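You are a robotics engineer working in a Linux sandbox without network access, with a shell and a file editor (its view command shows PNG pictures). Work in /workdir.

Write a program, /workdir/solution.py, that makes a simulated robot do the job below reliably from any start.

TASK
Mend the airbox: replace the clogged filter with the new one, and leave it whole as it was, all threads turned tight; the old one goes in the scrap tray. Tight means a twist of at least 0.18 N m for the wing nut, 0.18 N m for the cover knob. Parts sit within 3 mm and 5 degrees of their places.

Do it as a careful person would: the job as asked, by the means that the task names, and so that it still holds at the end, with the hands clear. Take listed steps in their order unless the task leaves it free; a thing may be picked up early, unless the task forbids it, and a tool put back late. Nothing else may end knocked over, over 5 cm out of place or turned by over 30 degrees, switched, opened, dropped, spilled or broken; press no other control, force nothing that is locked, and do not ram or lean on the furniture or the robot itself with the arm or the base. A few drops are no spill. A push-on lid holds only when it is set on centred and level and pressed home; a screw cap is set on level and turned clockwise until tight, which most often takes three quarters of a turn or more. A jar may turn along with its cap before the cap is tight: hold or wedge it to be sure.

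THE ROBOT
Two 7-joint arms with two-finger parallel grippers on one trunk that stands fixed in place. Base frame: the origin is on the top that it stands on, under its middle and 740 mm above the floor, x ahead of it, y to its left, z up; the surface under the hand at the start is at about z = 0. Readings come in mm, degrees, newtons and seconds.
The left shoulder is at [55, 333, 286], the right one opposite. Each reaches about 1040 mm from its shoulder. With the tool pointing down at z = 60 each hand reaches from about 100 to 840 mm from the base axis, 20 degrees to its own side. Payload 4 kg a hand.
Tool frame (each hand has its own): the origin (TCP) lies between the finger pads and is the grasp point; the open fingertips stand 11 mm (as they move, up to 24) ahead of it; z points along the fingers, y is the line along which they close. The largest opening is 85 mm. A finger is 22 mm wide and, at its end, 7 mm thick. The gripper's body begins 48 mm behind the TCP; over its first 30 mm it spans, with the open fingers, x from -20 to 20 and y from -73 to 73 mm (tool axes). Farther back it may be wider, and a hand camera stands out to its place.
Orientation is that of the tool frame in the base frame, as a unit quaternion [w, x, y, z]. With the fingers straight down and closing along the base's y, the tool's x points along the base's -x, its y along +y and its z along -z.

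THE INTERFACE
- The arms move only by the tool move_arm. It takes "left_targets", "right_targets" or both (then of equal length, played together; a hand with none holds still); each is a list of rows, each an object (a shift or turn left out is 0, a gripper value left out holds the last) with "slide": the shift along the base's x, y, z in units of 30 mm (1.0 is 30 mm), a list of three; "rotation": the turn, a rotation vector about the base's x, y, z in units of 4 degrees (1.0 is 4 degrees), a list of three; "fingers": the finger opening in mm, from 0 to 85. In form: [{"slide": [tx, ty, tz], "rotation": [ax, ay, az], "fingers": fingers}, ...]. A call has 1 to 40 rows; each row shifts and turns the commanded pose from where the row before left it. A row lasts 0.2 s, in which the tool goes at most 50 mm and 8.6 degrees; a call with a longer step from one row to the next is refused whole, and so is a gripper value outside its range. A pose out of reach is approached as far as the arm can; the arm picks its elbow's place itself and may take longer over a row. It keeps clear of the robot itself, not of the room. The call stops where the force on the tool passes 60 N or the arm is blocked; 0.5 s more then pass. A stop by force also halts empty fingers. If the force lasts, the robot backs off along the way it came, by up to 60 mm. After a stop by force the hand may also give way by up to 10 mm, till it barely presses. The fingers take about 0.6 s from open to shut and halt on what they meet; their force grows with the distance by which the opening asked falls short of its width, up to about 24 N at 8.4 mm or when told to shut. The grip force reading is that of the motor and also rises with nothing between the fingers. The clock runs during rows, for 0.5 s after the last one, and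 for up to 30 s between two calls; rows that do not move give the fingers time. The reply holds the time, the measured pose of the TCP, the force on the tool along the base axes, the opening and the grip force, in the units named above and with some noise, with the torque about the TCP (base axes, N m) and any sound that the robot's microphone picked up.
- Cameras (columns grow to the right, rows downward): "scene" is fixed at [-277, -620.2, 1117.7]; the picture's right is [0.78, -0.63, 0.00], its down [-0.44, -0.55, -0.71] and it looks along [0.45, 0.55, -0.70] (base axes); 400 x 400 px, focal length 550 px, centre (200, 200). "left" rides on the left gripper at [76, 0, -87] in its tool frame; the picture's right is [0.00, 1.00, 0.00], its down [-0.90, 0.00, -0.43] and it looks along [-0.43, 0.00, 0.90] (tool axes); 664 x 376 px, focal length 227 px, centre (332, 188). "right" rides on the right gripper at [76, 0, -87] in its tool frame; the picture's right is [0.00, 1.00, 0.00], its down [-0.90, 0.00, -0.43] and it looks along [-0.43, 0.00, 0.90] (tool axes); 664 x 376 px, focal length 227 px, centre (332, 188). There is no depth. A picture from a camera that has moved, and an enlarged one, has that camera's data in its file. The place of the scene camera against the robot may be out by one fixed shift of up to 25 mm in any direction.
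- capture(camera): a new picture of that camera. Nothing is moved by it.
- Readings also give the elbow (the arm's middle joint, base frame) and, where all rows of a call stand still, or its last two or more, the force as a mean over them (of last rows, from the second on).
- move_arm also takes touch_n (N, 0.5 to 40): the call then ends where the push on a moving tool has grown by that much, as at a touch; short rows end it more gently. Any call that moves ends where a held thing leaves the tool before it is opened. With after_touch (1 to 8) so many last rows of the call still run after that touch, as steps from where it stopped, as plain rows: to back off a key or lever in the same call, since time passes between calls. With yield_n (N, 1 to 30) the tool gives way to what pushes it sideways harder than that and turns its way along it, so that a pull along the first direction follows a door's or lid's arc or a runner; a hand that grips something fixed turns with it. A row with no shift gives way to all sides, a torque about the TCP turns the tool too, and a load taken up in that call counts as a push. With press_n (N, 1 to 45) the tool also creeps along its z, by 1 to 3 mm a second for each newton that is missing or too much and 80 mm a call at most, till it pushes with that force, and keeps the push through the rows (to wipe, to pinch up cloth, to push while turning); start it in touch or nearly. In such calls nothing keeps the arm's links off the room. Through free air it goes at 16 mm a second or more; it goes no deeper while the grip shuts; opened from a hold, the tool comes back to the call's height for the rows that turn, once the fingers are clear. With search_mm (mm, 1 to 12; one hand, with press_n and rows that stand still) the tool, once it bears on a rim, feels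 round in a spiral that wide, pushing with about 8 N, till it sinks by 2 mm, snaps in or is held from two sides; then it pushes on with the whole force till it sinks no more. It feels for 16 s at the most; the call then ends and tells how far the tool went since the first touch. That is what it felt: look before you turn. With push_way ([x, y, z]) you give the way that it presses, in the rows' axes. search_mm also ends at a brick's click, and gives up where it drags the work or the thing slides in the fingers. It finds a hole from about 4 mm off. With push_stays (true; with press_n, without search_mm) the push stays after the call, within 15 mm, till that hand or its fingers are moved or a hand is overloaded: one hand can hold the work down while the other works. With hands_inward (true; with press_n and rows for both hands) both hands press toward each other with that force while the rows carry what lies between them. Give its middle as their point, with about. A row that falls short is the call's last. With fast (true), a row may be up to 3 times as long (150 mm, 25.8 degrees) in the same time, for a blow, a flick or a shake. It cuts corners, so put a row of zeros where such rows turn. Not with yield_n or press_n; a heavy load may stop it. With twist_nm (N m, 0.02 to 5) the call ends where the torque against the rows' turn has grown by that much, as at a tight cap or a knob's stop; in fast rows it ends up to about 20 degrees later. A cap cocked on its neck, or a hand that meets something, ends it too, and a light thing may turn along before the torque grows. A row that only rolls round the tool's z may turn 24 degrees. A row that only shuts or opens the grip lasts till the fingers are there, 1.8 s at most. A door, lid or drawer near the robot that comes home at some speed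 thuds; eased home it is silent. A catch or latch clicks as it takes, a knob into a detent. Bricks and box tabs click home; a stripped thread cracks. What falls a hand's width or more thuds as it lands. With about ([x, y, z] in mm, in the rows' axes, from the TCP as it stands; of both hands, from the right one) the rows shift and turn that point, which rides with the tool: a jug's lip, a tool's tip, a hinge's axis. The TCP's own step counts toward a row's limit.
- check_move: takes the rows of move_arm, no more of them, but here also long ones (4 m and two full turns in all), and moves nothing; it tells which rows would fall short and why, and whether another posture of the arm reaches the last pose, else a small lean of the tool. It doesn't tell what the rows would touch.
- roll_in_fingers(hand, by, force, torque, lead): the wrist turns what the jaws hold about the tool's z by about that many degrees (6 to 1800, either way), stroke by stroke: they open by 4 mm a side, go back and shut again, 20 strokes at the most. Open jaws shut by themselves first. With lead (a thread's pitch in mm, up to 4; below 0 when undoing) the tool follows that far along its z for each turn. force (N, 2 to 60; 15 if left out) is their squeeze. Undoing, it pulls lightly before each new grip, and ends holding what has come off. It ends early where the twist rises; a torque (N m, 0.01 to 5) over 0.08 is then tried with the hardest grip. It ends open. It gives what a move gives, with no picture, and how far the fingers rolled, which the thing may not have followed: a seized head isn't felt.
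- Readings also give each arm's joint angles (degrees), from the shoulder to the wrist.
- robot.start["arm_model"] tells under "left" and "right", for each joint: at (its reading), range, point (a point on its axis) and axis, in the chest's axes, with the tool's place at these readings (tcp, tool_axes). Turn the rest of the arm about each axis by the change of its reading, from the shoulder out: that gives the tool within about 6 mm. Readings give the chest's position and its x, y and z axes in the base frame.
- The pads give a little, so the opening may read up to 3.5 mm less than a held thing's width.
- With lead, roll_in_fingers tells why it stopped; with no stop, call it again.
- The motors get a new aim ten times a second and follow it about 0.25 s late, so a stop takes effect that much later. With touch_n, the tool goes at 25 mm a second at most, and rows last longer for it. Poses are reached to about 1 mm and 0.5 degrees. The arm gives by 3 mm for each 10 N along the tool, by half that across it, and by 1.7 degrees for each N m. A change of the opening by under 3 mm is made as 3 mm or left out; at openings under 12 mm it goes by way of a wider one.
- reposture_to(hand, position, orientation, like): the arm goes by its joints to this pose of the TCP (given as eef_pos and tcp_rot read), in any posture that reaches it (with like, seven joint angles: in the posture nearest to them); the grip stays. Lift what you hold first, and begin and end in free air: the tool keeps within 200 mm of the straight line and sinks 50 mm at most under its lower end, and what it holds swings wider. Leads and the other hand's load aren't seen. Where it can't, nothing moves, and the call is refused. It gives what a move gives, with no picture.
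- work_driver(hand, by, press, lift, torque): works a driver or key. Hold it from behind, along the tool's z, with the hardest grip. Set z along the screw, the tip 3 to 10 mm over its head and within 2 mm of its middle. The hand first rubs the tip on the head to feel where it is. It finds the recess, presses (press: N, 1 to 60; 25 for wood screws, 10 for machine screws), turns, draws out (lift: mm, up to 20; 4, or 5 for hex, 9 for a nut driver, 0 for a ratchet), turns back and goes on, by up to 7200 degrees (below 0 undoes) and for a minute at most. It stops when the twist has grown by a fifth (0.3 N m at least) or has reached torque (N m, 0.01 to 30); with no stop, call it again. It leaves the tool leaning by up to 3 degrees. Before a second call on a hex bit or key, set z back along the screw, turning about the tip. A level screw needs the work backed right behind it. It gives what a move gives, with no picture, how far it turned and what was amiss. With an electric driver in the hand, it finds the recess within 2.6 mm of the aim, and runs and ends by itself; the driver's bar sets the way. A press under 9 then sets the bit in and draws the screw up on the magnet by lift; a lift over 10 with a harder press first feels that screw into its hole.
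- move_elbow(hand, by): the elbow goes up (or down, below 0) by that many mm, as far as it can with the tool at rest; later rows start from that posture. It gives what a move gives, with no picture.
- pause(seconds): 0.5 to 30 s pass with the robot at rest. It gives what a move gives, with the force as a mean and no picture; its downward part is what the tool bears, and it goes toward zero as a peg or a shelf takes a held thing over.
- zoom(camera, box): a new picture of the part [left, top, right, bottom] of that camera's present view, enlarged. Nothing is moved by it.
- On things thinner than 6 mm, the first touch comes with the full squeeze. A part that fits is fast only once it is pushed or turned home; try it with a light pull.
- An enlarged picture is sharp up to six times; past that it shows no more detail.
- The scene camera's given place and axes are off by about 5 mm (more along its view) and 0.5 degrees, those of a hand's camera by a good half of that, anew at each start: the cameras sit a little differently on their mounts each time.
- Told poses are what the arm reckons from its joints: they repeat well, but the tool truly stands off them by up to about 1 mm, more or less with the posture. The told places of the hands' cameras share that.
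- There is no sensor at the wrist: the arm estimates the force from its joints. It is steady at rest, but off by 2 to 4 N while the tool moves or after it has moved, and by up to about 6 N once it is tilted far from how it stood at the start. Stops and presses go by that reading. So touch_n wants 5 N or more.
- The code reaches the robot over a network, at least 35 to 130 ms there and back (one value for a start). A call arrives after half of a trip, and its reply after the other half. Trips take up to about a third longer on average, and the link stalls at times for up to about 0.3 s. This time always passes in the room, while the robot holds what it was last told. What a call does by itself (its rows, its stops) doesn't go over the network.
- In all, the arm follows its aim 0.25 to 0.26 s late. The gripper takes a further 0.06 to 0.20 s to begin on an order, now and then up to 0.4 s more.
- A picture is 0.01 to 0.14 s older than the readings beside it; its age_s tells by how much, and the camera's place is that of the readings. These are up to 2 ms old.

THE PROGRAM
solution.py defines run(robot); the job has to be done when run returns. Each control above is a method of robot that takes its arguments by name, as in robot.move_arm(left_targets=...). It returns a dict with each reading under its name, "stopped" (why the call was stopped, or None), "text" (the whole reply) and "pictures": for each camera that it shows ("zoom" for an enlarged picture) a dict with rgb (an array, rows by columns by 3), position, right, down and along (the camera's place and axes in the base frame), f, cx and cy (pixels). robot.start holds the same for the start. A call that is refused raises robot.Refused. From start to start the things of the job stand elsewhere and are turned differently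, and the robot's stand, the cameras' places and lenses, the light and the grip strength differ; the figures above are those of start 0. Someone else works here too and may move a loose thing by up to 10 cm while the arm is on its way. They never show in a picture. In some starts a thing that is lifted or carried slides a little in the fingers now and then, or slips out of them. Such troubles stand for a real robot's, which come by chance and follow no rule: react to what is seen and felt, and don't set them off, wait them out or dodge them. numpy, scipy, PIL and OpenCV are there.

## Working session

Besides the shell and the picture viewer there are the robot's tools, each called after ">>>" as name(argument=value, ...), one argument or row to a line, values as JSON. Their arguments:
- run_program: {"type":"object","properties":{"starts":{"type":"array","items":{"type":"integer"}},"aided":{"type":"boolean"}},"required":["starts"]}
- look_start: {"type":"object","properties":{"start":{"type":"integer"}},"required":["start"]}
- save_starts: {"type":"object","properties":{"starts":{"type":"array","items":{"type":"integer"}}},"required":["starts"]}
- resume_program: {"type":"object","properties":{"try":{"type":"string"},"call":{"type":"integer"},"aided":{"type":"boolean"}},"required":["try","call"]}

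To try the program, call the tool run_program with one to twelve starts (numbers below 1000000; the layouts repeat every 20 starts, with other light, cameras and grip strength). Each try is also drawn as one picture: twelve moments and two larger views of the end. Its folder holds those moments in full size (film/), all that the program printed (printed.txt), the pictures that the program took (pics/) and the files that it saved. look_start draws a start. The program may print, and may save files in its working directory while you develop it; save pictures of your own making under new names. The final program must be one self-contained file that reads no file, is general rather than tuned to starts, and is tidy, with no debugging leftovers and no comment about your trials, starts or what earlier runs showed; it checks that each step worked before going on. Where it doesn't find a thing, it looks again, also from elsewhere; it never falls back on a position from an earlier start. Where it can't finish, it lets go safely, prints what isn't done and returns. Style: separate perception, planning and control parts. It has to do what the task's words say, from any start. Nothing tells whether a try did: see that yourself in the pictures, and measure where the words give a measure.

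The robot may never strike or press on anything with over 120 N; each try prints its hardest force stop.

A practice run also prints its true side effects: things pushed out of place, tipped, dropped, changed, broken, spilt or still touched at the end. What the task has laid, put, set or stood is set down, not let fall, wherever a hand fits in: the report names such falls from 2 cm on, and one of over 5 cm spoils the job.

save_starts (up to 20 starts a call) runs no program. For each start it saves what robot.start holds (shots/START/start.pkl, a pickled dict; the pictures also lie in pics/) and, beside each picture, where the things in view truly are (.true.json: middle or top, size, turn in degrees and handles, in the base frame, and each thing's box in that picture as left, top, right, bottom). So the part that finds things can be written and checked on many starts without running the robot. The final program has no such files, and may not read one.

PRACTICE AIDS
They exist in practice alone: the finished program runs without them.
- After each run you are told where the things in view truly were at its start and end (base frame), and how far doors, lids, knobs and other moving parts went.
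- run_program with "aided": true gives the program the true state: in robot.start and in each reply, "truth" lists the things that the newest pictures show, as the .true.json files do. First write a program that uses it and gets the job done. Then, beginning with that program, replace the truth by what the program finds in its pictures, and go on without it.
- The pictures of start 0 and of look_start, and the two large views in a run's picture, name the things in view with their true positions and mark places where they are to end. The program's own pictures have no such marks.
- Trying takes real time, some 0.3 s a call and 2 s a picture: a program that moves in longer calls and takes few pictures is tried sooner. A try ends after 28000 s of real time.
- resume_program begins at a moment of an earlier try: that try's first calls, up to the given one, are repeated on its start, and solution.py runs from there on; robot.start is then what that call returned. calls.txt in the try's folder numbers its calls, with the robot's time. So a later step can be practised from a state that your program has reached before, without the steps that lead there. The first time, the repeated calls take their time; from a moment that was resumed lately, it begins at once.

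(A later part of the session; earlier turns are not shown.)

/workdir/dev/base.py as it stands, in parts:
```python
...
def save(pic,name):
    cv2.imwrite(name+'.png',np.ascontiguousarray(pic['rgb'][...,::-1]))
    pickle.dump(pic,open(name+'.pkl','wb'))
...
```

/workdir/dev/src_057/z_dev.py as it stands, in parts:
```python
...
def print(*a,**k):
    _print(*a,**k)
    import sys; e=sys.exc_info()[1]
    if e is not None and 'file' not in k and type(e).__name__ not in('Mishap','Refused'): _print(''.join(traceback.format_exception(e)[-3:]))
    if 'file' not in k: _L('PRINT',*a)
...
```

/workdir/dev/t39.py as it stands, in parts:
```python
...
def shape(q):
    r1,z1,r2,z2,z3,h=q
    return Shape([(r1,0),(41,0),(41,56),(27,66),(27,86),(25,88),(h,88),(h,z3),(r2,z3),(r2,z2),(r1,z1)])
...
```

>>> run_program(
  starts=[220,221,222,223,224,225,226,227,228,229,230,231],
  aided=false,
)

```text
start 220: the program ran to its end; ended at 1163 s after 717 calls; force stops 0; side effects: none; picture: runs/046_start220/film.png
truly, at the start (base frame, mm): new filter middle [425.0, 236.0, 25.0], turned -55.0 degrees; airbox cover middle [250.0, 150.0, 80.0], turned -90.0 degrees; cover knob middle [250.0, 150.0, 136.0], turned -90.0 degrees; scrap tray top [370.0, -230.0, 4.0], turned -90.0 degrees; ball bearing middle [290.0, -90.0, 7.0], turned -85.0 degrees; leaflet middle [612.0, 242.0, 133.0], turned -89.0 degrees; scrap tray middle [370.0, -230.0, 15.0], turned -90.0 degrees; spray can middle [690.0, 650.0, 98.0], turned -100.0 degrees
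truly, at the end (base frame, mm): new filter middle [250.0, 150.0, 61.0], turned -15.0 degrees; airbox cover middle [250.0, 150.0, 80.0], turned -90.0 degrees; cover knob middle [250.0, 150.0, 136.0], turned -120.0 degrees; clogged filter middle [369.0, -230.0, 29.0], turned -165.0 degrees; scrap tray top [370.0, -230.0, 4.0], turned -90.0 degrees; scrap tray middle [370.0, -230.0, 15.0], turned -90.0 degrees
take off the wing nut: it slipped out of the fingers
put on the retainer: it slipped out of the fingers
The wing nut holds 0.57 N m.
The cover knob holds 0.72 N m.
The airbox is mended.

start 221: the program ran to its end; ended at 1090 s after 680 calls; force stops 0; side effects: none; picture: runs/046_start221/film.png
truly, at the start (base frame, mm): new filter middle [165.0, 319.0, 25.0], turned -180.0 degrees; airbox cover middle [150.0, 50.0, 80.0], turned -90.0 degrees; cover knob middle [150.0, 50.0, 136.0], turned -90.0 degrees; scrap tray top [270.0, -330.0, 4.0], turned -90.0 degrees; leaflet middle [476.0, 17.0, 133.0], turned -107.0 degrees; spray can middle [590.0, 550.0, 98.0], turned -100.0 degrees
truly, at the end (base frame, mm): new filter middle [150.0, 50.0, 61.0], turned -163.0 degrees; airbox cover middle [149.0, 50.0, 80.0], turned -90.0 degrees; cover knob middle [150.0, 50.0, 136.0], turned -112.0 degrees; clogged filter middle [273.0, -330.0, 29.0], turned 105.0 degrees; scrap tray top [270.0, -330.0, 4.0], turned -90.0 degrees; oil bottle middle [570.0, -430.0, 102.0], turned -80.0 degrees; scrap tray middle [270.0, -330.0, 15.0], turned -90.0 degrees
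The wing nut holds 0.67 N m.
The cover knob holds 0.63 N m.
The airbox is mended.

start 222: the program ran to its end; ended at 1123 s after 654 calls; force stops 0; side effects: none; picture: runs/046_start222/film.png
truly, at the start (base frame, mm): new filter middle [306.0, -39.0, 25.0], turned -51.0 degrees; airbox cover middle [200.0, -50.0, 80.0], turned -90.0 degrees; cover knob middle [200.0, -50.0, 136.0], turned -90.0 degrees; scrap tray top [320.0, -430.0, 4.0], turned -90.0 degrees; leaflet middle [545.0, 148.0, 133.0], turned -80.0 degrees; oil bottle middle [620.0, -530.0, 102.0], turned -80.0 degrees; scrap tray middle [320.0, -430.0, 15.0], turned -90.0 degrees; ball bearing middle [240.0, -290.0, 7.0], turned -85.0 degrees
truly, at the end (base frame, mm): new filter middle [200.0, -50.0, 61.0], turned 72.0 degrees; airbox cover middle [200.0, -49.0, 80.0], turned -90.0 degrees; cover knob middle [200.0, -50.0, 136.0], turned -104.0 degrees; clogged filter middle [321.0, -430.0, 29.0], turned 150.0 degrees; scrap tray top [320.0, -430.0, 4.0], turned -90.0 degrees; scrap tray middle [320.0, -430.0, 15.0], turned -90.0 degrees; ball bearing middle [240.0, -290.0, 7.0], turned -85.0 degrees
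The wing nut holds 0.83 N m.
The cover knob holds 0.90 N m.
The airbox is mended.

start 223: the program ran to its end; ended at 1139 s after 671 calls; force stops 0; side effects: none; picture: runs/046_start223/film.png
truly, at the start (base frame, mm): new filter middle [320.0, 273.0, 25.0], turned 65.0 degrees; airbox cover middle [200.0, 100.0, 80.0], turned -90.0 degrees; cover knob middle [200.0, 100.0, 136.0], turned -90.0 degrees; scrap tray top [320.0, -280.0, 4.0], turned -90.0 degrees; leaflet middle [557.0, 80.0, 133.0], turned -94.0 degrees; ball bearing middle [240.0, -140.0, 7.0], turned -85.0 degrees; scrap tray middle [320.0, -280.0, 15.0], turned -90.0 degrees
truly, at the end (base frame, mm): new filter middle [200.0, 100.0, 61.0], turned 63.0 degrees; airbox cover middle [200.0, 100.0, 80.0], turned -90.0 degrees; cover knob middle [200.0, 100.0, 136.0], turned -110.0 degrees; clogged filter middle [320.0, -278.0, 29.0], turned 150.0 degrees; scrap tray top [320.0, -280.0, 4.0], turned -90.0 degrees; scrap tray middle [320.0, -280.0, 15.0], turned -90.0 degrees; oil bottle middle [620.0, -380.0, 102.0], turned -80.0 degrees
The wing nut holds 0.83 N m.
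The cover knob holds 0.64 N m.
The airbox is mended.

start 224: the program ran to its end; ended at 1116 s after 662 calls; force stops 0; side effects: none; picture: runs/046_start224/film.png
truly, at the start (base frame, mm): new filter middle [331.0, 351.0, 25.0], turned -113.0 degrees; airbox cover middle [200.0, 150.0, 80.0], turned -90.0 degrees; cover knob middle [200.0, 150.0, 136.0], turned -90.0 degrees; scrap tray top [320.0, -230.0, 4.0], turned -90.0 degrees; leaflet middle [577.0, 367.0, 133.0], turned -86.0 degrees; ball bearing middle [240.0, -90.0, 7.0], turned -85.0 degrees; scrap tray middle [320.0, -230.0, 15.0], turned -90.0 degrees; spray can middle [640.0, 650.0, 98.0], turned -100.0 degrees
truly, at the end (base frame, mm): new filter middle [201.0, 150.0, 61.0], turned -98.0 degrees; airbox cover middle [200.0, 150.0, 80.0], turned -90.0 degrees; cover knob middle [200.0, 150.0, 136.0], turned -116.0 degrees; clogged filter middle [322.0, -229.0, 29.0], turned 75.0 degrees; scrap tray top [320.0, -230.0, 4.0], turned -90.0 degrees; oil bottle middle [620.0, -330.0, 102.0], turned -80.0 degrees; scrap tray middle [320.0, -230.0, 15.0], turned -90.0 degrees
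The wing nut holds 0.76 N m.
The cover knob holds 0.46 N m.
The airbox is mended.

start 225: the program ran to its end; ended at 1206 s after 705 calls; force stops 0; side effects: none; picture: runs/046_start225/film.png
truly, at the start (base frame, mm): new filter middle [243.0, 462.0, 25.0], turned 7.0 degrees; airbox cover middle [250.0, 150.0, 80.0], turned -90.0 degrees; cover knob middle [250.0, 150.0, 136.0], turned -90.0 degrees; scrap tray top [370.0, -230.0, 4.0], turned -90.0 degrees; ball bearing middle [290.0, -90.0, 7.0], turned -85.0 degrees; leaflet middle [516.0, 349.0, 133.0], turned -100.0 degrees; scrap tray middle [370.0, -230.0, 15.0], turned -90.0 degrees; spray can middle [690.0, 650.0, 98.0], turned -100.0 degrees
truly, at the end (base frame, mm): new filter middle [250.0, 150.0, 61.0], turned -74.0 degrees; airbox cover middle [250.0, 150.0, 80.0], turned -90.0 degrees; cover knob middle [250.0, 150.0, 136.0], turned -27.0 degrees; clogged filter middle [369.0, -229.0, 29.0], turned -165.0 degrees; scrap tray top [370.0, -230.0, 4.0], turned -90.0 degrees; scrap tray middle [370.0, -230.0, 15.0], turned -90.0 degrees
The wing nut holds 0.63 N m.
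The cover knob holds 0.49 N m.
The airbox is mended.

start 226: the program ran to its end; ended at 1160 s after 675 calls; force stops 0; side effects: none; picture: runs/046_start226/film.png
truly, at the start (base frame, mm): new filter middle [362.0, 444.0, 25.0], turned 11.0 degrees; airbox cover middle [283.0, 212.0, 80.0], turned -135.0 degrees; cover knob middle [283.0, 212.0, 136.0], turned -135.0 degrees; scrap tray top [99.0, -141.0, 4.0], turned -135.0 degrees; leaflet middle [592.0, 156.0, 133.0], turned -147.0 degrees; scrap tray middle [99.0, -141.0, 15.0], turned -135.0 degrees
truly, at the end (base frame, mm): new filter middle [283.0, 212.0, 61.0], turned 34.0 degrees; airbox cover middle [283.0, 212.0, 80.0], turned -135.0 degrees; cover knob middle [283.0, 212.0, 136.0], turned -115.0 degrees; clogged filter middle [96.0, -143.0, 29.0], turned 135.0 degrees; scrap tray top [96.0, -143.0, 4.0], turned -133.0 degrees; oil bottle middle [240.0, -424.0, 102.0], turned -125.0 degrees
take off the retainer: it slipped out of the fingers
The wing nut holds 0.68 N m.
The cover knob holds 0.56 N m.
The airbox is mended.

start 227: the program ran to its end; ended at 1139 s after 676 calls; force stops 0; side effects: none; picture: runs/046_start227/film.png
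truly, at the start (base frame, mm): new filter middle [258.0, 256.0, 25.0], turned 24.0 degrees; airbox cover middle [200.0, -50.0, 80.0], turned -90.0 degrees; cover knob middle [200.0, -50.0, 136.0], turned -90.0 degrees; scrap tray top [320.0, -430.0, 4.0], turned -90.0 degrees; leaflet middle [544.0, 134.0, 133.0], turned -78.0 degrees; ball bearing middle [240.0, -290.0, 7.0], turned -85.0 degrees
truly, at the end (base frame, mm): new filter middle [200.0, -51.0, 61.0], turned 28.0 degrees; airbox cover middle [200.0, -50.0, 80.0], turned -90.0 degrees; cover knob middle [200.0, -50.0, 136.0], turned -30.0 degrees; clogged filter middle [323.0, -430.0, 29.0], turned 150.0 degrees; scrap tray top [320.0, -430.0, 4.0], turned -90.0 degrees; scrap tray middle [320.0, -430.0, 15.0], turned -90.0 degrees; ball bearing middle [240.0, -290.0, 7.0], turned -85.0 degrees
The wing nut holds 0.98 N m.
The cover knob holds 0.68 N m.
The airbox is mended.

start 228: the program ran to its end; ended at 1210 s after 704 calls; force stops 0; side effects: none; picture: runs/046_start228/film.png
truly, at the start (base frame, mm): new filter middle [221.0, 322.0, 25.0], turned 12.0 degrees; airbox cover middle [200.0, -50.0, 80.0], turned -90.0 degrees; cover knob middle [200.0, -50.0, 136.0], turned -90.0 degrees; scrap tray top [320.0, -430.0, 4.0], turned -90.0 degrees; leaflet middle [507.0, 62.0, 133.0], turned -70.0 degrees; ball bearing middle [240.0, -290.0, 7.0], turned -85.0 degrees
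truly, at the end (base frame, mm): new filter middle [200.0, -50.0, 61.0], turned 46.0 degrees; airbox cover middle [200.0, -49.0, 80.0], turned -90.0 degrees; cover knob middle [200.0, -50.0, 136.0], turned -128.0 degrees; clogged filter middle [321.0, -432.0, 29.0], turned 56.0 degrees; scrap tray top [320.0, -430.0, 4.0], turned -90.0 degrees; scrap tray middle [320.0, -430.0, 15.0], turned -90.0 degrees; ball bearing middle [240.0, -290.0, 7.0], turned -85.0 degrees
put on the retainer: it slipped out of the fingers
put on the retainer: it slipped out of the fingers
The wing nut holds 0.87 N m.
The cover knob holds 0.39 N m.
The airbox is mended.

start 229: the program ran to its end; ended at 1145 s after 696 calls; force stops 0; side effects: none; picture: runs/046_start229/film.png
truly, at the start (base frame, mm): new filter middle [224.0, 262.0, 25.0], turned -89.0 degrees; airbox cover middle [200.0, 0.0, 80.0], turned -90.0 degrees; cover knob middle [200.0, 0.0, 136.0], turned -90.0 degrees; scrap tray top [320.0, -380.0, 4.0], turned -90.0 degrees; leaflet middle [491.0, 137.0, 133.0], turned -95.0 degrees; ball bearing middle [240.0, -240.0, 7.0], turned -85.0 degrees; scrap tray middle [320.0, -380.0, 15.0], turned -90.0 degrees
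truly, at the end (base frame, mm): new filter middle [201.0, 0.0, 61.0], turned -38.0 degrees; airbox cover middle [200.0, -1.0, 80.0], turned -90.0 degrees; cover knob middle [200.0, 0.0, 136.0], turned -151.0 degrees; clogged filter middle [323.0, -378.0, 29.0], turned 150.0 degrees; scrap tray top [320.0, -380.0, 4.0], turned -90.0 degrees; scrap tray middle [320.0, -380.0, 15.0], turned -90.0 degrees; ball bearing middle [240.0, -240.0, 7.0], turned -85.0 degrees
The wing nut holds 0.82 N m.
The cover knob holds 0.64 N m.
The airbox is mended.

start 230: the program ran to its end; ended at 1147 s after 696 calls; force stops 0; side effects: none; picture: runs/046_start230/film.png
truly, at the start (base frame, mm): new filter middle [216.0, 438.0, 25.0], turned -107.0 degrees; airbox cover middle [150.0, 50.0, 80.0], turned -90.0 degrees; cover knob middle [150.0, 50.0, 136.0], turned -90.0 degrees; scrap tray top [270.0, -330.0, 4.0], turned -90.0 degrees; leaflet middle [500.0, 180.0, 133.0], turned -89.0 degrees; spray can middle [590.0, 550.0, 98.0], turned -100.0 degrees
truly, at the end (base frame, mm): new filter middle [150.0, 51.0, 61.0], turned -120.0 degrees; airbox cover middle [149.0, 50.0, 80.0], turned -90.0 degrees; cover knob middle [150.0, 50.0, 136.0], turned -120.0 degrees; clogged filter middle [272.0, -330.0, 29.0], turned 120.0 degrees; scrap tray top [270.0, -330.0, 4.0], turned -90.0 degrees; oil bottle middle [570.0, -430.0, 102.0], turned -80.0 degrees; scrap tray middle [270.0, -330.0, 15.0], turned -90.0 degrees
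The wing nut holds 0.96 N m.
The cover knob holds 0.82 N m.
The airbox is mended.

start 231: the program ran to its end; ended at 1168 s after 710 calls; force stops 0; side effects: none; picture: runs/046_start231/film.png
truly, at the start (base frame, mm): new filter middle [234.0, 430.0, 25.0], turned 173.0 degrees; airbox cover middle [250.0, 150.0, 80.0], turned -90.0 degrees; cover knob middle [250.0, 150.0, 136.0], turned -90.0 degrees; scrap tray top [370.0, -230.0, 4.0], turned -90.0 degrees; ball bearing middle [290.0, -90.0, 7.0], turned -85.0 degrees; leaflet middle [511.0, 365.0, 133.0], turned -93.0 degrees; scrap tray middle [370.0, -230.0, 15.0], turned -90.0 degrees
truly, at the end (base frame, mm): new filter middle [250.0, 150.0, 61.0], turned -73.0 degrees; airbox cover middle [251.0, 150.0, 80.0], turned -94.0 degrees; cover knob middle [250.0, 150.0, 136.0], turned -75.0 degrees; clogged filter middle [372.0, -227.0, 29.0], turned -162.0 degrees; scrap tray top [370.0, -230.0, 4.0], turned -90.0 degrees; scrap tray middle [370.0, -230.0, 15.0], turned -90.0 degrees; leaflet middle [511.0, 365.0, 133.0], turned -93.0 degrees
take off the cover: it slipped out of the fingers
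take off the retainer: it slipped out of the fingers
put on the new filter: it slipped out of the fingers
The wing nut holds 0.56 N m.
The cover knob holds 0.51 N m.
The airbox is mended.
```

```bash
cd /workdir; cp solution.py dev/banked_046.py; cp -r src dev/src_046; cat src/c_parts.py; sed -n 345,480p src/i_job.py
```

```text
def star(points, outer, inner):
    return [(outer, inner)[k % 2] * heading(180 * k / points)[:2] for k in range(2 * points)]


def fingertip(opening):
    """How far the fingertips stand ahead of the TCP at this opening."""
    return float(np.interp(opening, [20, 36, 50, 58, 70, 85], [24.5, 23.3, 21.2, 19.6, 16.4, 11]))


WING = [(6, 2), (10, 2), (18.3, 10.3), (18.6, 17), (15, 19), (10, 18), (6, 10)]
KNOB_SHAPE = Shape([(3, 0), (8.8, 0), (8.8, 12), (0, 12), (0, 10), (3, 10)],
                   [Prism(star(10, 18.55, 15.85), 11, 22.9)], period=36)
COVER_SHAPE = Shape([(37.8, 0), (41, 0), (41, 56), (27, 66), (27, 86), (25, 88), (3.7, 88),
                     (3.7, 86), (24, 86), (24, 64.5), (37.8, 53.8)])
NUT_SHAPE = Shape([(4.3, 0), (8, 0), (7.05, 9), (4.3, 9)],
                  [Prism([(side * x, z) for x, z in WING], -1.6, 1.6, (0, 2, 1)) for side in (1, -1)],
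                  period=180)
RETAINER_SHAPE = Shape([(5.2, 0), (26.05, 0), (26.05, 2), (12, 2), (12, 11), (5.2, 11)])
FILTER_SHAPE = Shape([(13.25, 0), (29, 0), (29, 3.5), (28, 3.5), (28, 46.5), (29, 46.5), (29, 49.7),
                      (13.25, 50)])
STUD_SHAPE = Shape([(0, -98), (3, -98), (3, -42), (4.1, -42), (4.1, -28.6), (2.6, -28.6), (2.6, -14.5),
                    (3, -14.5), (3, -0.6), (2.45, 0), (0, 0)])
TRAY_SHAPE = Shape([(0, 0), (1, 0), (0, 1)],
                   [Prism([(72, -51), (72, 51), (66, 57), (-66, 57), (-72, 51), (-72, -51), (-66, -57),
                           (66, -57)], 28, 30)], period=180)
STUD_TOP = 134.0
TRAY_FLOOR = 4.0
# The airbox from its stud towards the carburettor: from, to, half width and height of plate, pipe and carburettor.
AIRBOX = ((-70, 180, 55, 5), (0, 115, 17, 58), (110, 178, 44, 72))
DISH_RADIUS, DISH_TOP = 48.0, 41.0


@dataclass(eq=False)
class Colour:
    """A colour, measured against the table's grey."""
    redness: tuple          # range of log(red / green)
    yellowness: tuple       # range of log(green / blue)
    light: float = 0.0      # least brightness
    share: float = 0.15     # how much of a part of this colour has to show it


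RED = Colour((0.35, 9), (-0.2, 0.16), share=0.45)
ORANGE = Colour((0.25, 9), (0.17, 9))
BRASS = Colour((-0.1, 0.24), (0.17, 9), share=0.25)
BROWN = Colour((0.07, 0.26), (0.04, 0.22))
GREY = Colour((-0.15, 0.15), (-0.15, 0.15))
STEEL = Colour((-0.15, 0.09), (-0.15, 0.15), share=0.55)
TABLE = Colour((-0.3, 0.3), (-0.3, 0.3), light=0.42)
PALE = Colour((-0.15, 0.15), (-0.15, 0.15), light=1.1)


@dataclass(eq=False)
class Part:
    name: str
    shape: Shape
    colour: Colour
    seat: float = 0.0       # height of its foot in the airbox
    pinch: float = 0.0      # height over its foot at which the pads take it
    bite: float = 0.0       # how far the fingertips reach past that
    width: float = 0.0      # what the jaws then read
    opening: float = 0.0    # opening to come down on it with
    pitch: float = 0.0      # of its thread, if it has one
    thread: float = 0.0     # height of its foot where the thread begins to take
    deck: float = 0.0       # height of its flat top in the airbox
    rests: tuple = ()       # tilt and roll of the other ways in which it can lie
    waist: tuple = ()       # when it lies: where along its axis the pads take it, and its width there
    brim: tuple = ()        # the same when it stands on its head, if its waist is then out of reach
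    recovers: float = 32.0  # the greatest tilt from which it still comes to stand
    overturns: float = 125.0    # the least tilt from which it comes to lie on its head
    pose: Pose = None       # where it was last seen
    lost: bool = False      # whether it has left that place
    fell: bool = False      # whether it came to its place by a fall
    misses: list = field(default_factory=list)      # where the fingers shut on it in vain

    @property
    def middle(self):
        return self.pose(self.shape.middle)

    @property
    def foot(self):
        return self.shape.lowest(self.pose)

    @property
    def top(self):
        return self.pose(self.shape.points)[:, 2].max()

    @property
    def lies(self):
        return self.pose.tilt > 35

    @property
    def winged(self):
        return self.shape is NUT_SHAPE

    @property
    def purchase(self):
        """Where along its axis the pads take it as it lies now, and its width there."""
        return self.brim if self.brim and self.pose.tilt > 168 else self.waist

    @property
    def righted(self):
        """Its pose if it stood upright where it is."""
        return self.shape.resting(turn(UP * self.pose.spin), level(self.middle, self.foot))

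    def is_doubtful(self, pose):
        """Whether the fingers have twice shut in vain where this pose puts it."""
        return sum(np.linalg.norm(pose(self.shape.middle) - place) < 12 for place in self.misses) > 1

    def girth(self, tool):
        """The jaws' width on it, as it is now, with the tool at this pose."""
        across, _, along = np.abs(tool.R[:, 1] @ self.pose.R)
        if self.lies:
            return self.shape.height if along > 0.5 else self.purchase[1]
        return self.waist[1] if self.winged and across > 0.9 else self.width

    def gape(self, tool):
        """The opening to come down on it with."""
        return self.opening if self.girth(tool) == self.width else min(85, 1.3 * self.girth(tool) + 6)


def make_parts():
    """Knob, cover, wing nut, retainer, old filter, new filter, tray."""
    as_filter = dict(seat=36, pinch=40, bite=9, width=57.8, opening=82, deck=86, rests=((90, 0),), waist=(36, 57))
    return (Part("cover knob", KNOB_SHAPE, GREY, seat=124, pinch=16, bite=9.5, width=35.3, opening=54, pitch=1.0,
                 thread=129.6, rests=((51, 18), (90, 18), (180, 0)), waist=(17, 36), recovers=20, overturns=102),
            Part("cover", COVER_SHAPE, RED, seat=36, pinch=79, bite=8, width=53.8, opening=76, deck=124,
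                 rests=((90, 0), (115, 0), (180, 0)), waist=(79, 54), brim=(10, 82)),
            Part("wing nut", NUT_SHAPE, BRASS, seat=97, pinch=5, bite=3, width=14.6, opening=46, pitch=1.25,
                 thread=104.8, rests=((96, 73), (96, 107), (118, 90), (180, 0)), waist=(14, 36)),
            Part("retainer", RETAINER_SHAPE, STEEL, seat=86, pinch=7, bite=2.5, width=24, opening=42, deck=88,
                 rests=((180, 0), (147, 0)), waist=(1, 52), recovers=76, overturns=90),
            Part("clogged filter", FILTER_SHAPE, BROWN, **as_filter),
            Part("new filter", FILTER_SHAPE, ORANGE, **as_filter),
            Part("scrap tray", TRAY_SHAPE, TABLE))
            self.check(part)
            if len(held) > 1 and min(held[-2:]) >= self.ENOUGH_TWIST and part.pose.p[2] < part.seat + 1.5:
                print(f"The {part.name} holds {held[-1]:.2f} N m.")
                return
        raise Mishap("it does not get tight")


# ======================================================================================
# The job
# ======================================================================================

class Job:
    """The steps in their order; each begins by looking where its part is, so it can be tried again."""

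    TRIES = 10

    def __init__(self, robot):
        readings = dict(robot.start)
        self.hands = {side: Hand(robot, side, readings) for side in ("right", "left")}
        self.worker, self.scene = self.hands["right"], Scene()
        self.sight = Sight(self.scene, self.worker)
        self.planner = Planner(self.scene, self.hands, self.worker)
        self.mover = Mover(self.planner)
        self.finding = Finding(self.sight, self.planner, self.mover)
        self.fitting = Fitting(self.sight, self.planner, self.mover)
        self.handling = Handling(self.finding)

    def steps(self):
        scene = self.scene
        stack = [scene.knob, scene.cover, scene.nut, scene.retainer]
        return [("look over the table", self.finding.survey),
                *((f"measure the airbox with the {side} camera", self.finding.measure, self.hands[side])
                  for side in ("left", "right")),
                ("have the new filter at hand", self.lay_ready, scene.new),
                *((f"take off the {part.name}", self.take_off, part) for part in stack),
                ("put the clogged filter in the scrap tray", self.scrap, scene.old),
                *((f"put on the {part.name}", self.put_on, part) for part in [scene.new] + stack[::-1]),
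                ("see that the clogged filter is still in the tray", self.scrap, scene.old)]

    def run(self):
        steps = self.steps()
        while steps and self.persist(*steps[0]):
            steps.pop(0)
        self.let_go()
        print("Not done: " + "; ".join(step[0] for step in steps) if steps else "The airbox is mended.")

    def persist(self, title, action, *subjects):
        """Try a step till it has worked, avoiding the grips that came to nothing; tells whether it has."""
        planner = self.planner
        planner.shunned = []
        for attempt in range(self.TRIES):
            planner.chosen = None
            try:
                action(*subjects)
                return True
            except Exception as mishap:     # a refused call or a fit that breaks down is a mishap, too
                print(f"{title}: {mishap}")
                planner.shunned += [planner.chosen] if planner.chosen else []
                self.let_go(rest=attempt % 2 == 1)
        return False

    def let_go(self, rest=True):
        """Set down whatever is held, and get the hands clear."""
        for hand in self.hands.values():
            for action in [self.unload, Hand.withdraw] + [self.mover.rest] * rest:
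                try:
                    action(hand)
                except Exception as mishap:
                    print(f"clearing the {hand.side} hand: {mishap}")

    def unload(self, hand):
        if hand.load and self.scene.on_stud(hand.pose @ hand.hold):
            if hand.load.pitch and self.fitting.is_caught():
                hand.release()
            else:
                self.fitting.lift_off()
        if hand.load:
            self.handling.park(hand)

    def pick_up(self, part):
        if self.scene.on_stud(part.pose):
            self.fitting.take(part)
        else:
            self.handling.take(part)

    def lay_ready(self, part):
        self.finding.locate(part)
        self.handling.make_handy(part)

    def take_off(self, part):
        self.finding.locate(part)
        if not self.scene.is_aside(part):
            self.pick_up(part)
            self.handling.park(self.worker)
            if not self.sight.resting(self.worker, part):
                raise Mishap("it does not stand where it was put")

    def scrap(self, part):
        scene = self.scene
        if scene.tray.pose is None:
            self.finding.survey()
        self.finding.locate(part)
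        if part.fell or not scene.in_tray(part):
            self.pick_up(part)
            self.handling.put_in_tray()
            if not (self.sight.resting(self.worker, part) and scene.in_tray(part)):
                raise Mishap("it is not in the tray")

    def put_on(self, part):
        hand = self.worker
        self.finding.locate(part)
        if part.fell or not self.scene.is_fitted(part):
            self.pick_up(part)
            self.fitting.slip_on(part)
            if part.pitch:
                self.fitting.start_thread(part)
            else:
                hand.release()
                self.finding.locate(part)
        if part.pitch:
            self.fitting.tighten(part)
        elif not self.scene.is_fitted(part):
            raise Mishap("it is not seated")
        hand.rise(max(0, STUD_TOP + 45 - hand.aim.p[2]), step=15)


def run(robot):
    Job(robot).run()
```

View /workdir/runs/046_start231/film.png

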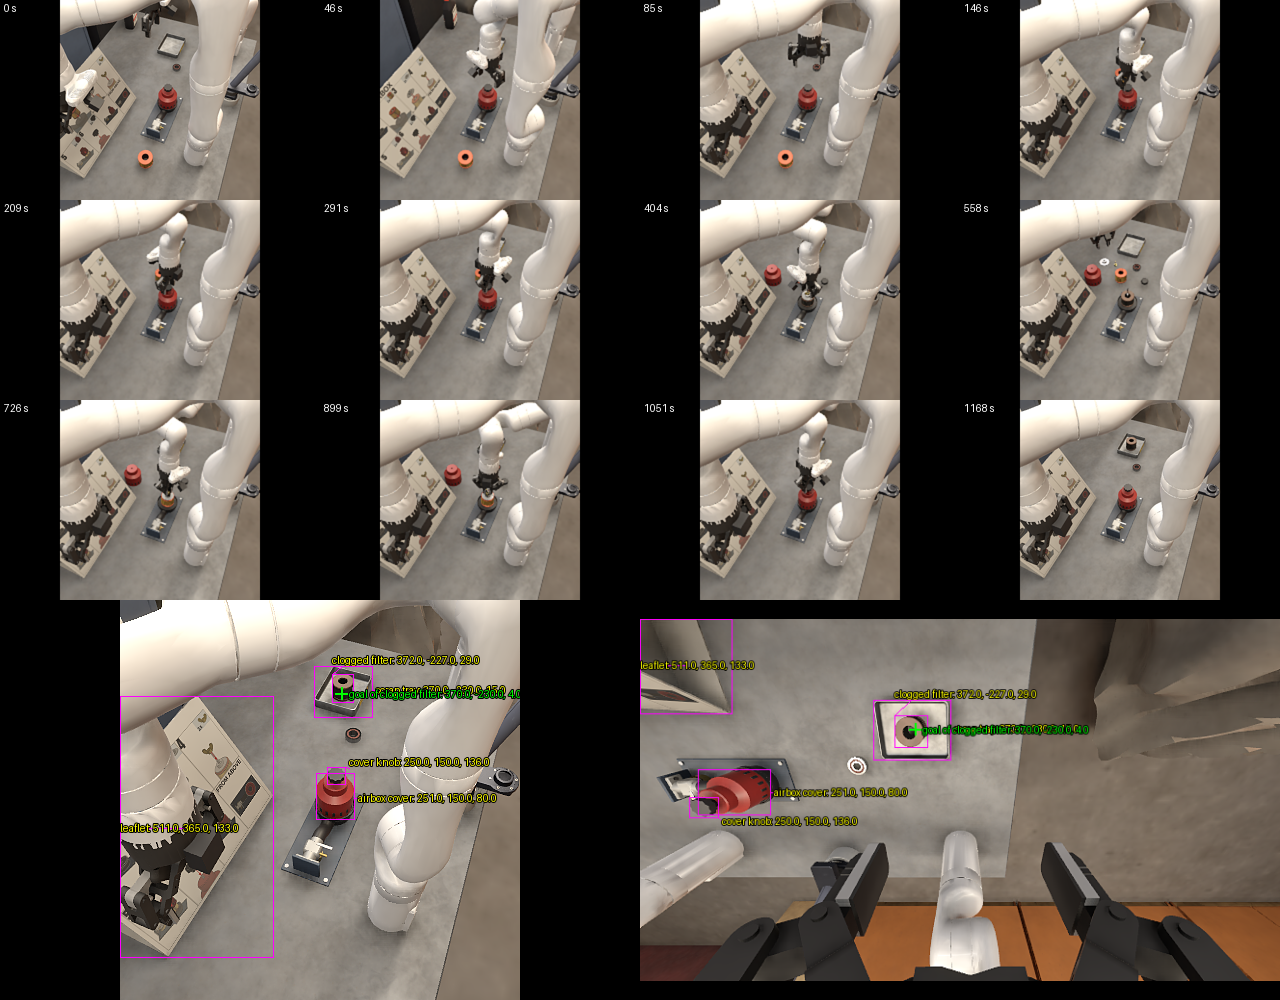

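View /workdir/runs/046_start226/film.png

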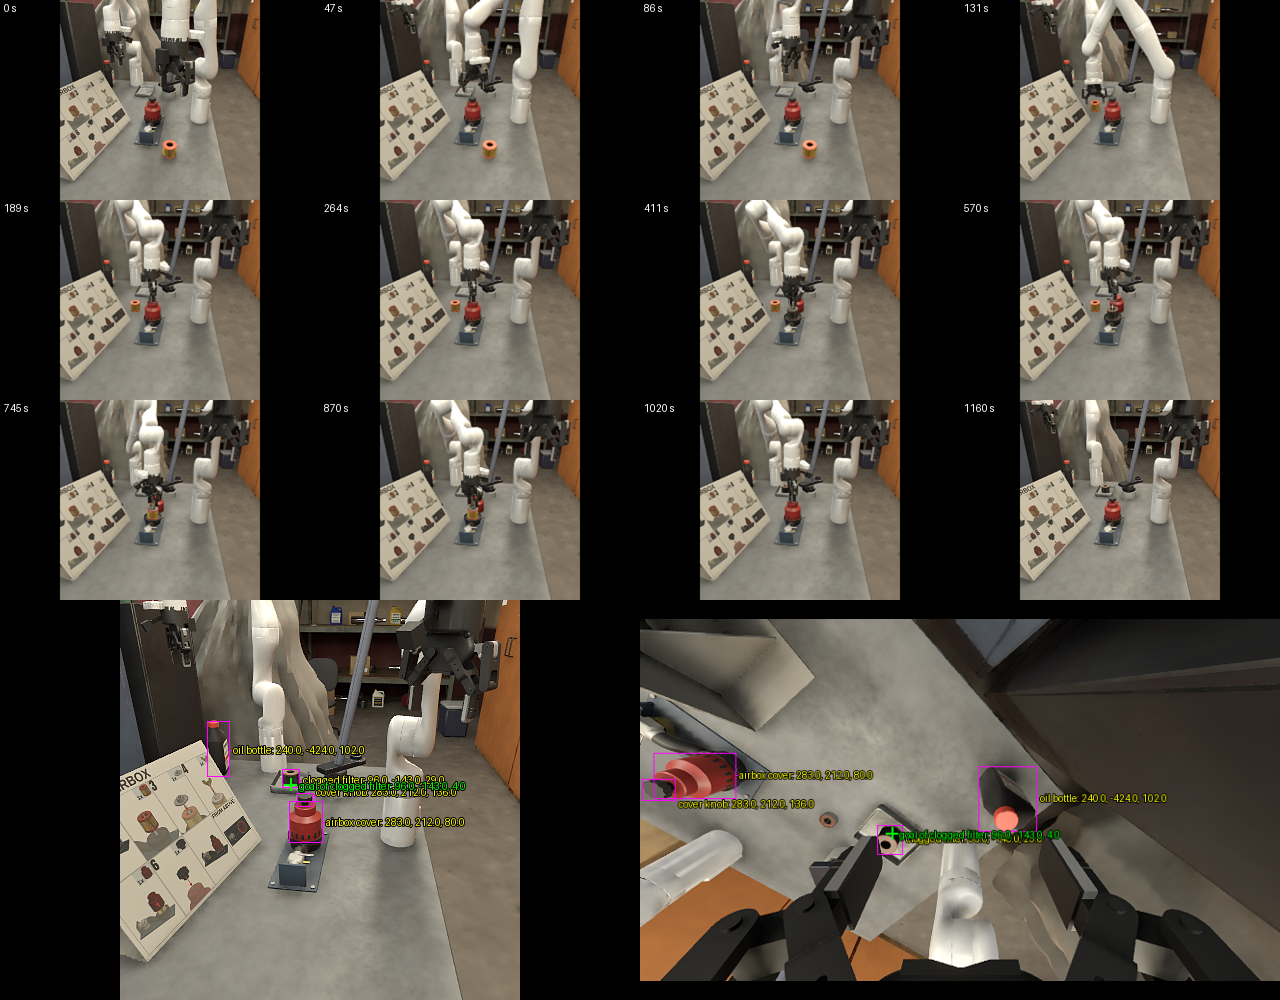

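```bash
cd /workdir/runs/046_start226; cat printed.txt; wc -l calls.txt; sed -n 1,3p calls.txt | cut -c1-250; grep -n -i "slip\|left the\|leaves" calls.txt | cut -c1-250 | head
```

```text
take off the retainer: it slipped out of the fingers
The wing nut holds 0.68 N m.
The cover knob holds 0.56 N m.
The airbox is mended.
675 calls.txt
1 1.0 s move_arm
2 9.7 s reposture_to
3 9.8 s capture
```

```bash
cd /workdir/runs/046_start226; python3 - <<'EOF'
import glob,json,numpy as np
from PIL import Image,ImageDraw
fs=sorted(glob.glob('pics/*.png')); print(len(fs),fs[:3],fs[-2:])
j=json.load(open(fs[5][:-4]+'.json')); print(j)
EOF
```

```text
130 ['pics/000_left.png', 'pics/000_right.png', 'pics/000_scene.png'] ['pics/724_right.png', 'pics/726_zoom.png']
{'position': [420.4, 379.9, 517.9], 'right': [-0.0002, -1.0, 0.0032], 'down': [-0.9623, 0.0011, 0.2719], 'along': [-0.2719, -0.0031, -0.9623], 'f': 1237.0, 'cx': 503.7, 'cy': 392.3, 'age_s': 0.024}
```

```bash
cd /workdir/runs/046_start226; python3 - <<'EOF'
import glob,json,numpy as np,cv2
from PIL import Image,ImageDraw
fs=sorted(glob.glob('pics/*.png'))
tiles=[]
for f in fs:
    if 'scene' in f: continue
    j=json.load(open(f[:-4]+'.json')); im=np.array(Image.open(f).convert('RGB'))
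    X,Y=np.meshgrid(np.linspace(99-130,99+130,260),np.linspace(-141-130,-141+130,260))
    P=np.stack([X,Y,np.full_like(X,29)],-1)-j['position']
    d=P@j['along']; u=j['cx']+j['f']*(P@j['right'])/d; v=j['cy']+j['f']*(P@j['down'])/d
    ok=(d>0)&(u>0)&(v>0)&(u<im.shape[1])&(v<im.shape[0])
    if ok[60:200,60:200].mean()>0.8:
        t=cv2.remap(im,u.astype('f4'),v.astype('f4'),cv2.INTER_LINEAR)
        c,s=np.cos(np.radians(45)),np.sin(np.radians(45))
        pts=np.array([(72,-51),(72,51),(66,57),(-66,57),(-72,51),(-72,-51),(-66,-57),(66,-57)])@np.array([[c,s],[-s,c]])+130
        cv2.polylines(t,[pts.astype('i4')],True,(0,255,0),1)
        cv2.putText(t,f[5:-4],(3,12),0,0.45,(255,255,0)); tiles.append(t)
print(len(tiles))
tiles=tiles[:24]; tiles+=[np.zeros_like(tiles[0])]*(-len(tiles)%6)
Image.fromarray(np.vstack([np.hstack(tiles[i:i+6]) for i in range(0,len(tiles),6)])).save('/tmp/tray226.png')
EOF
```

```text
16
```

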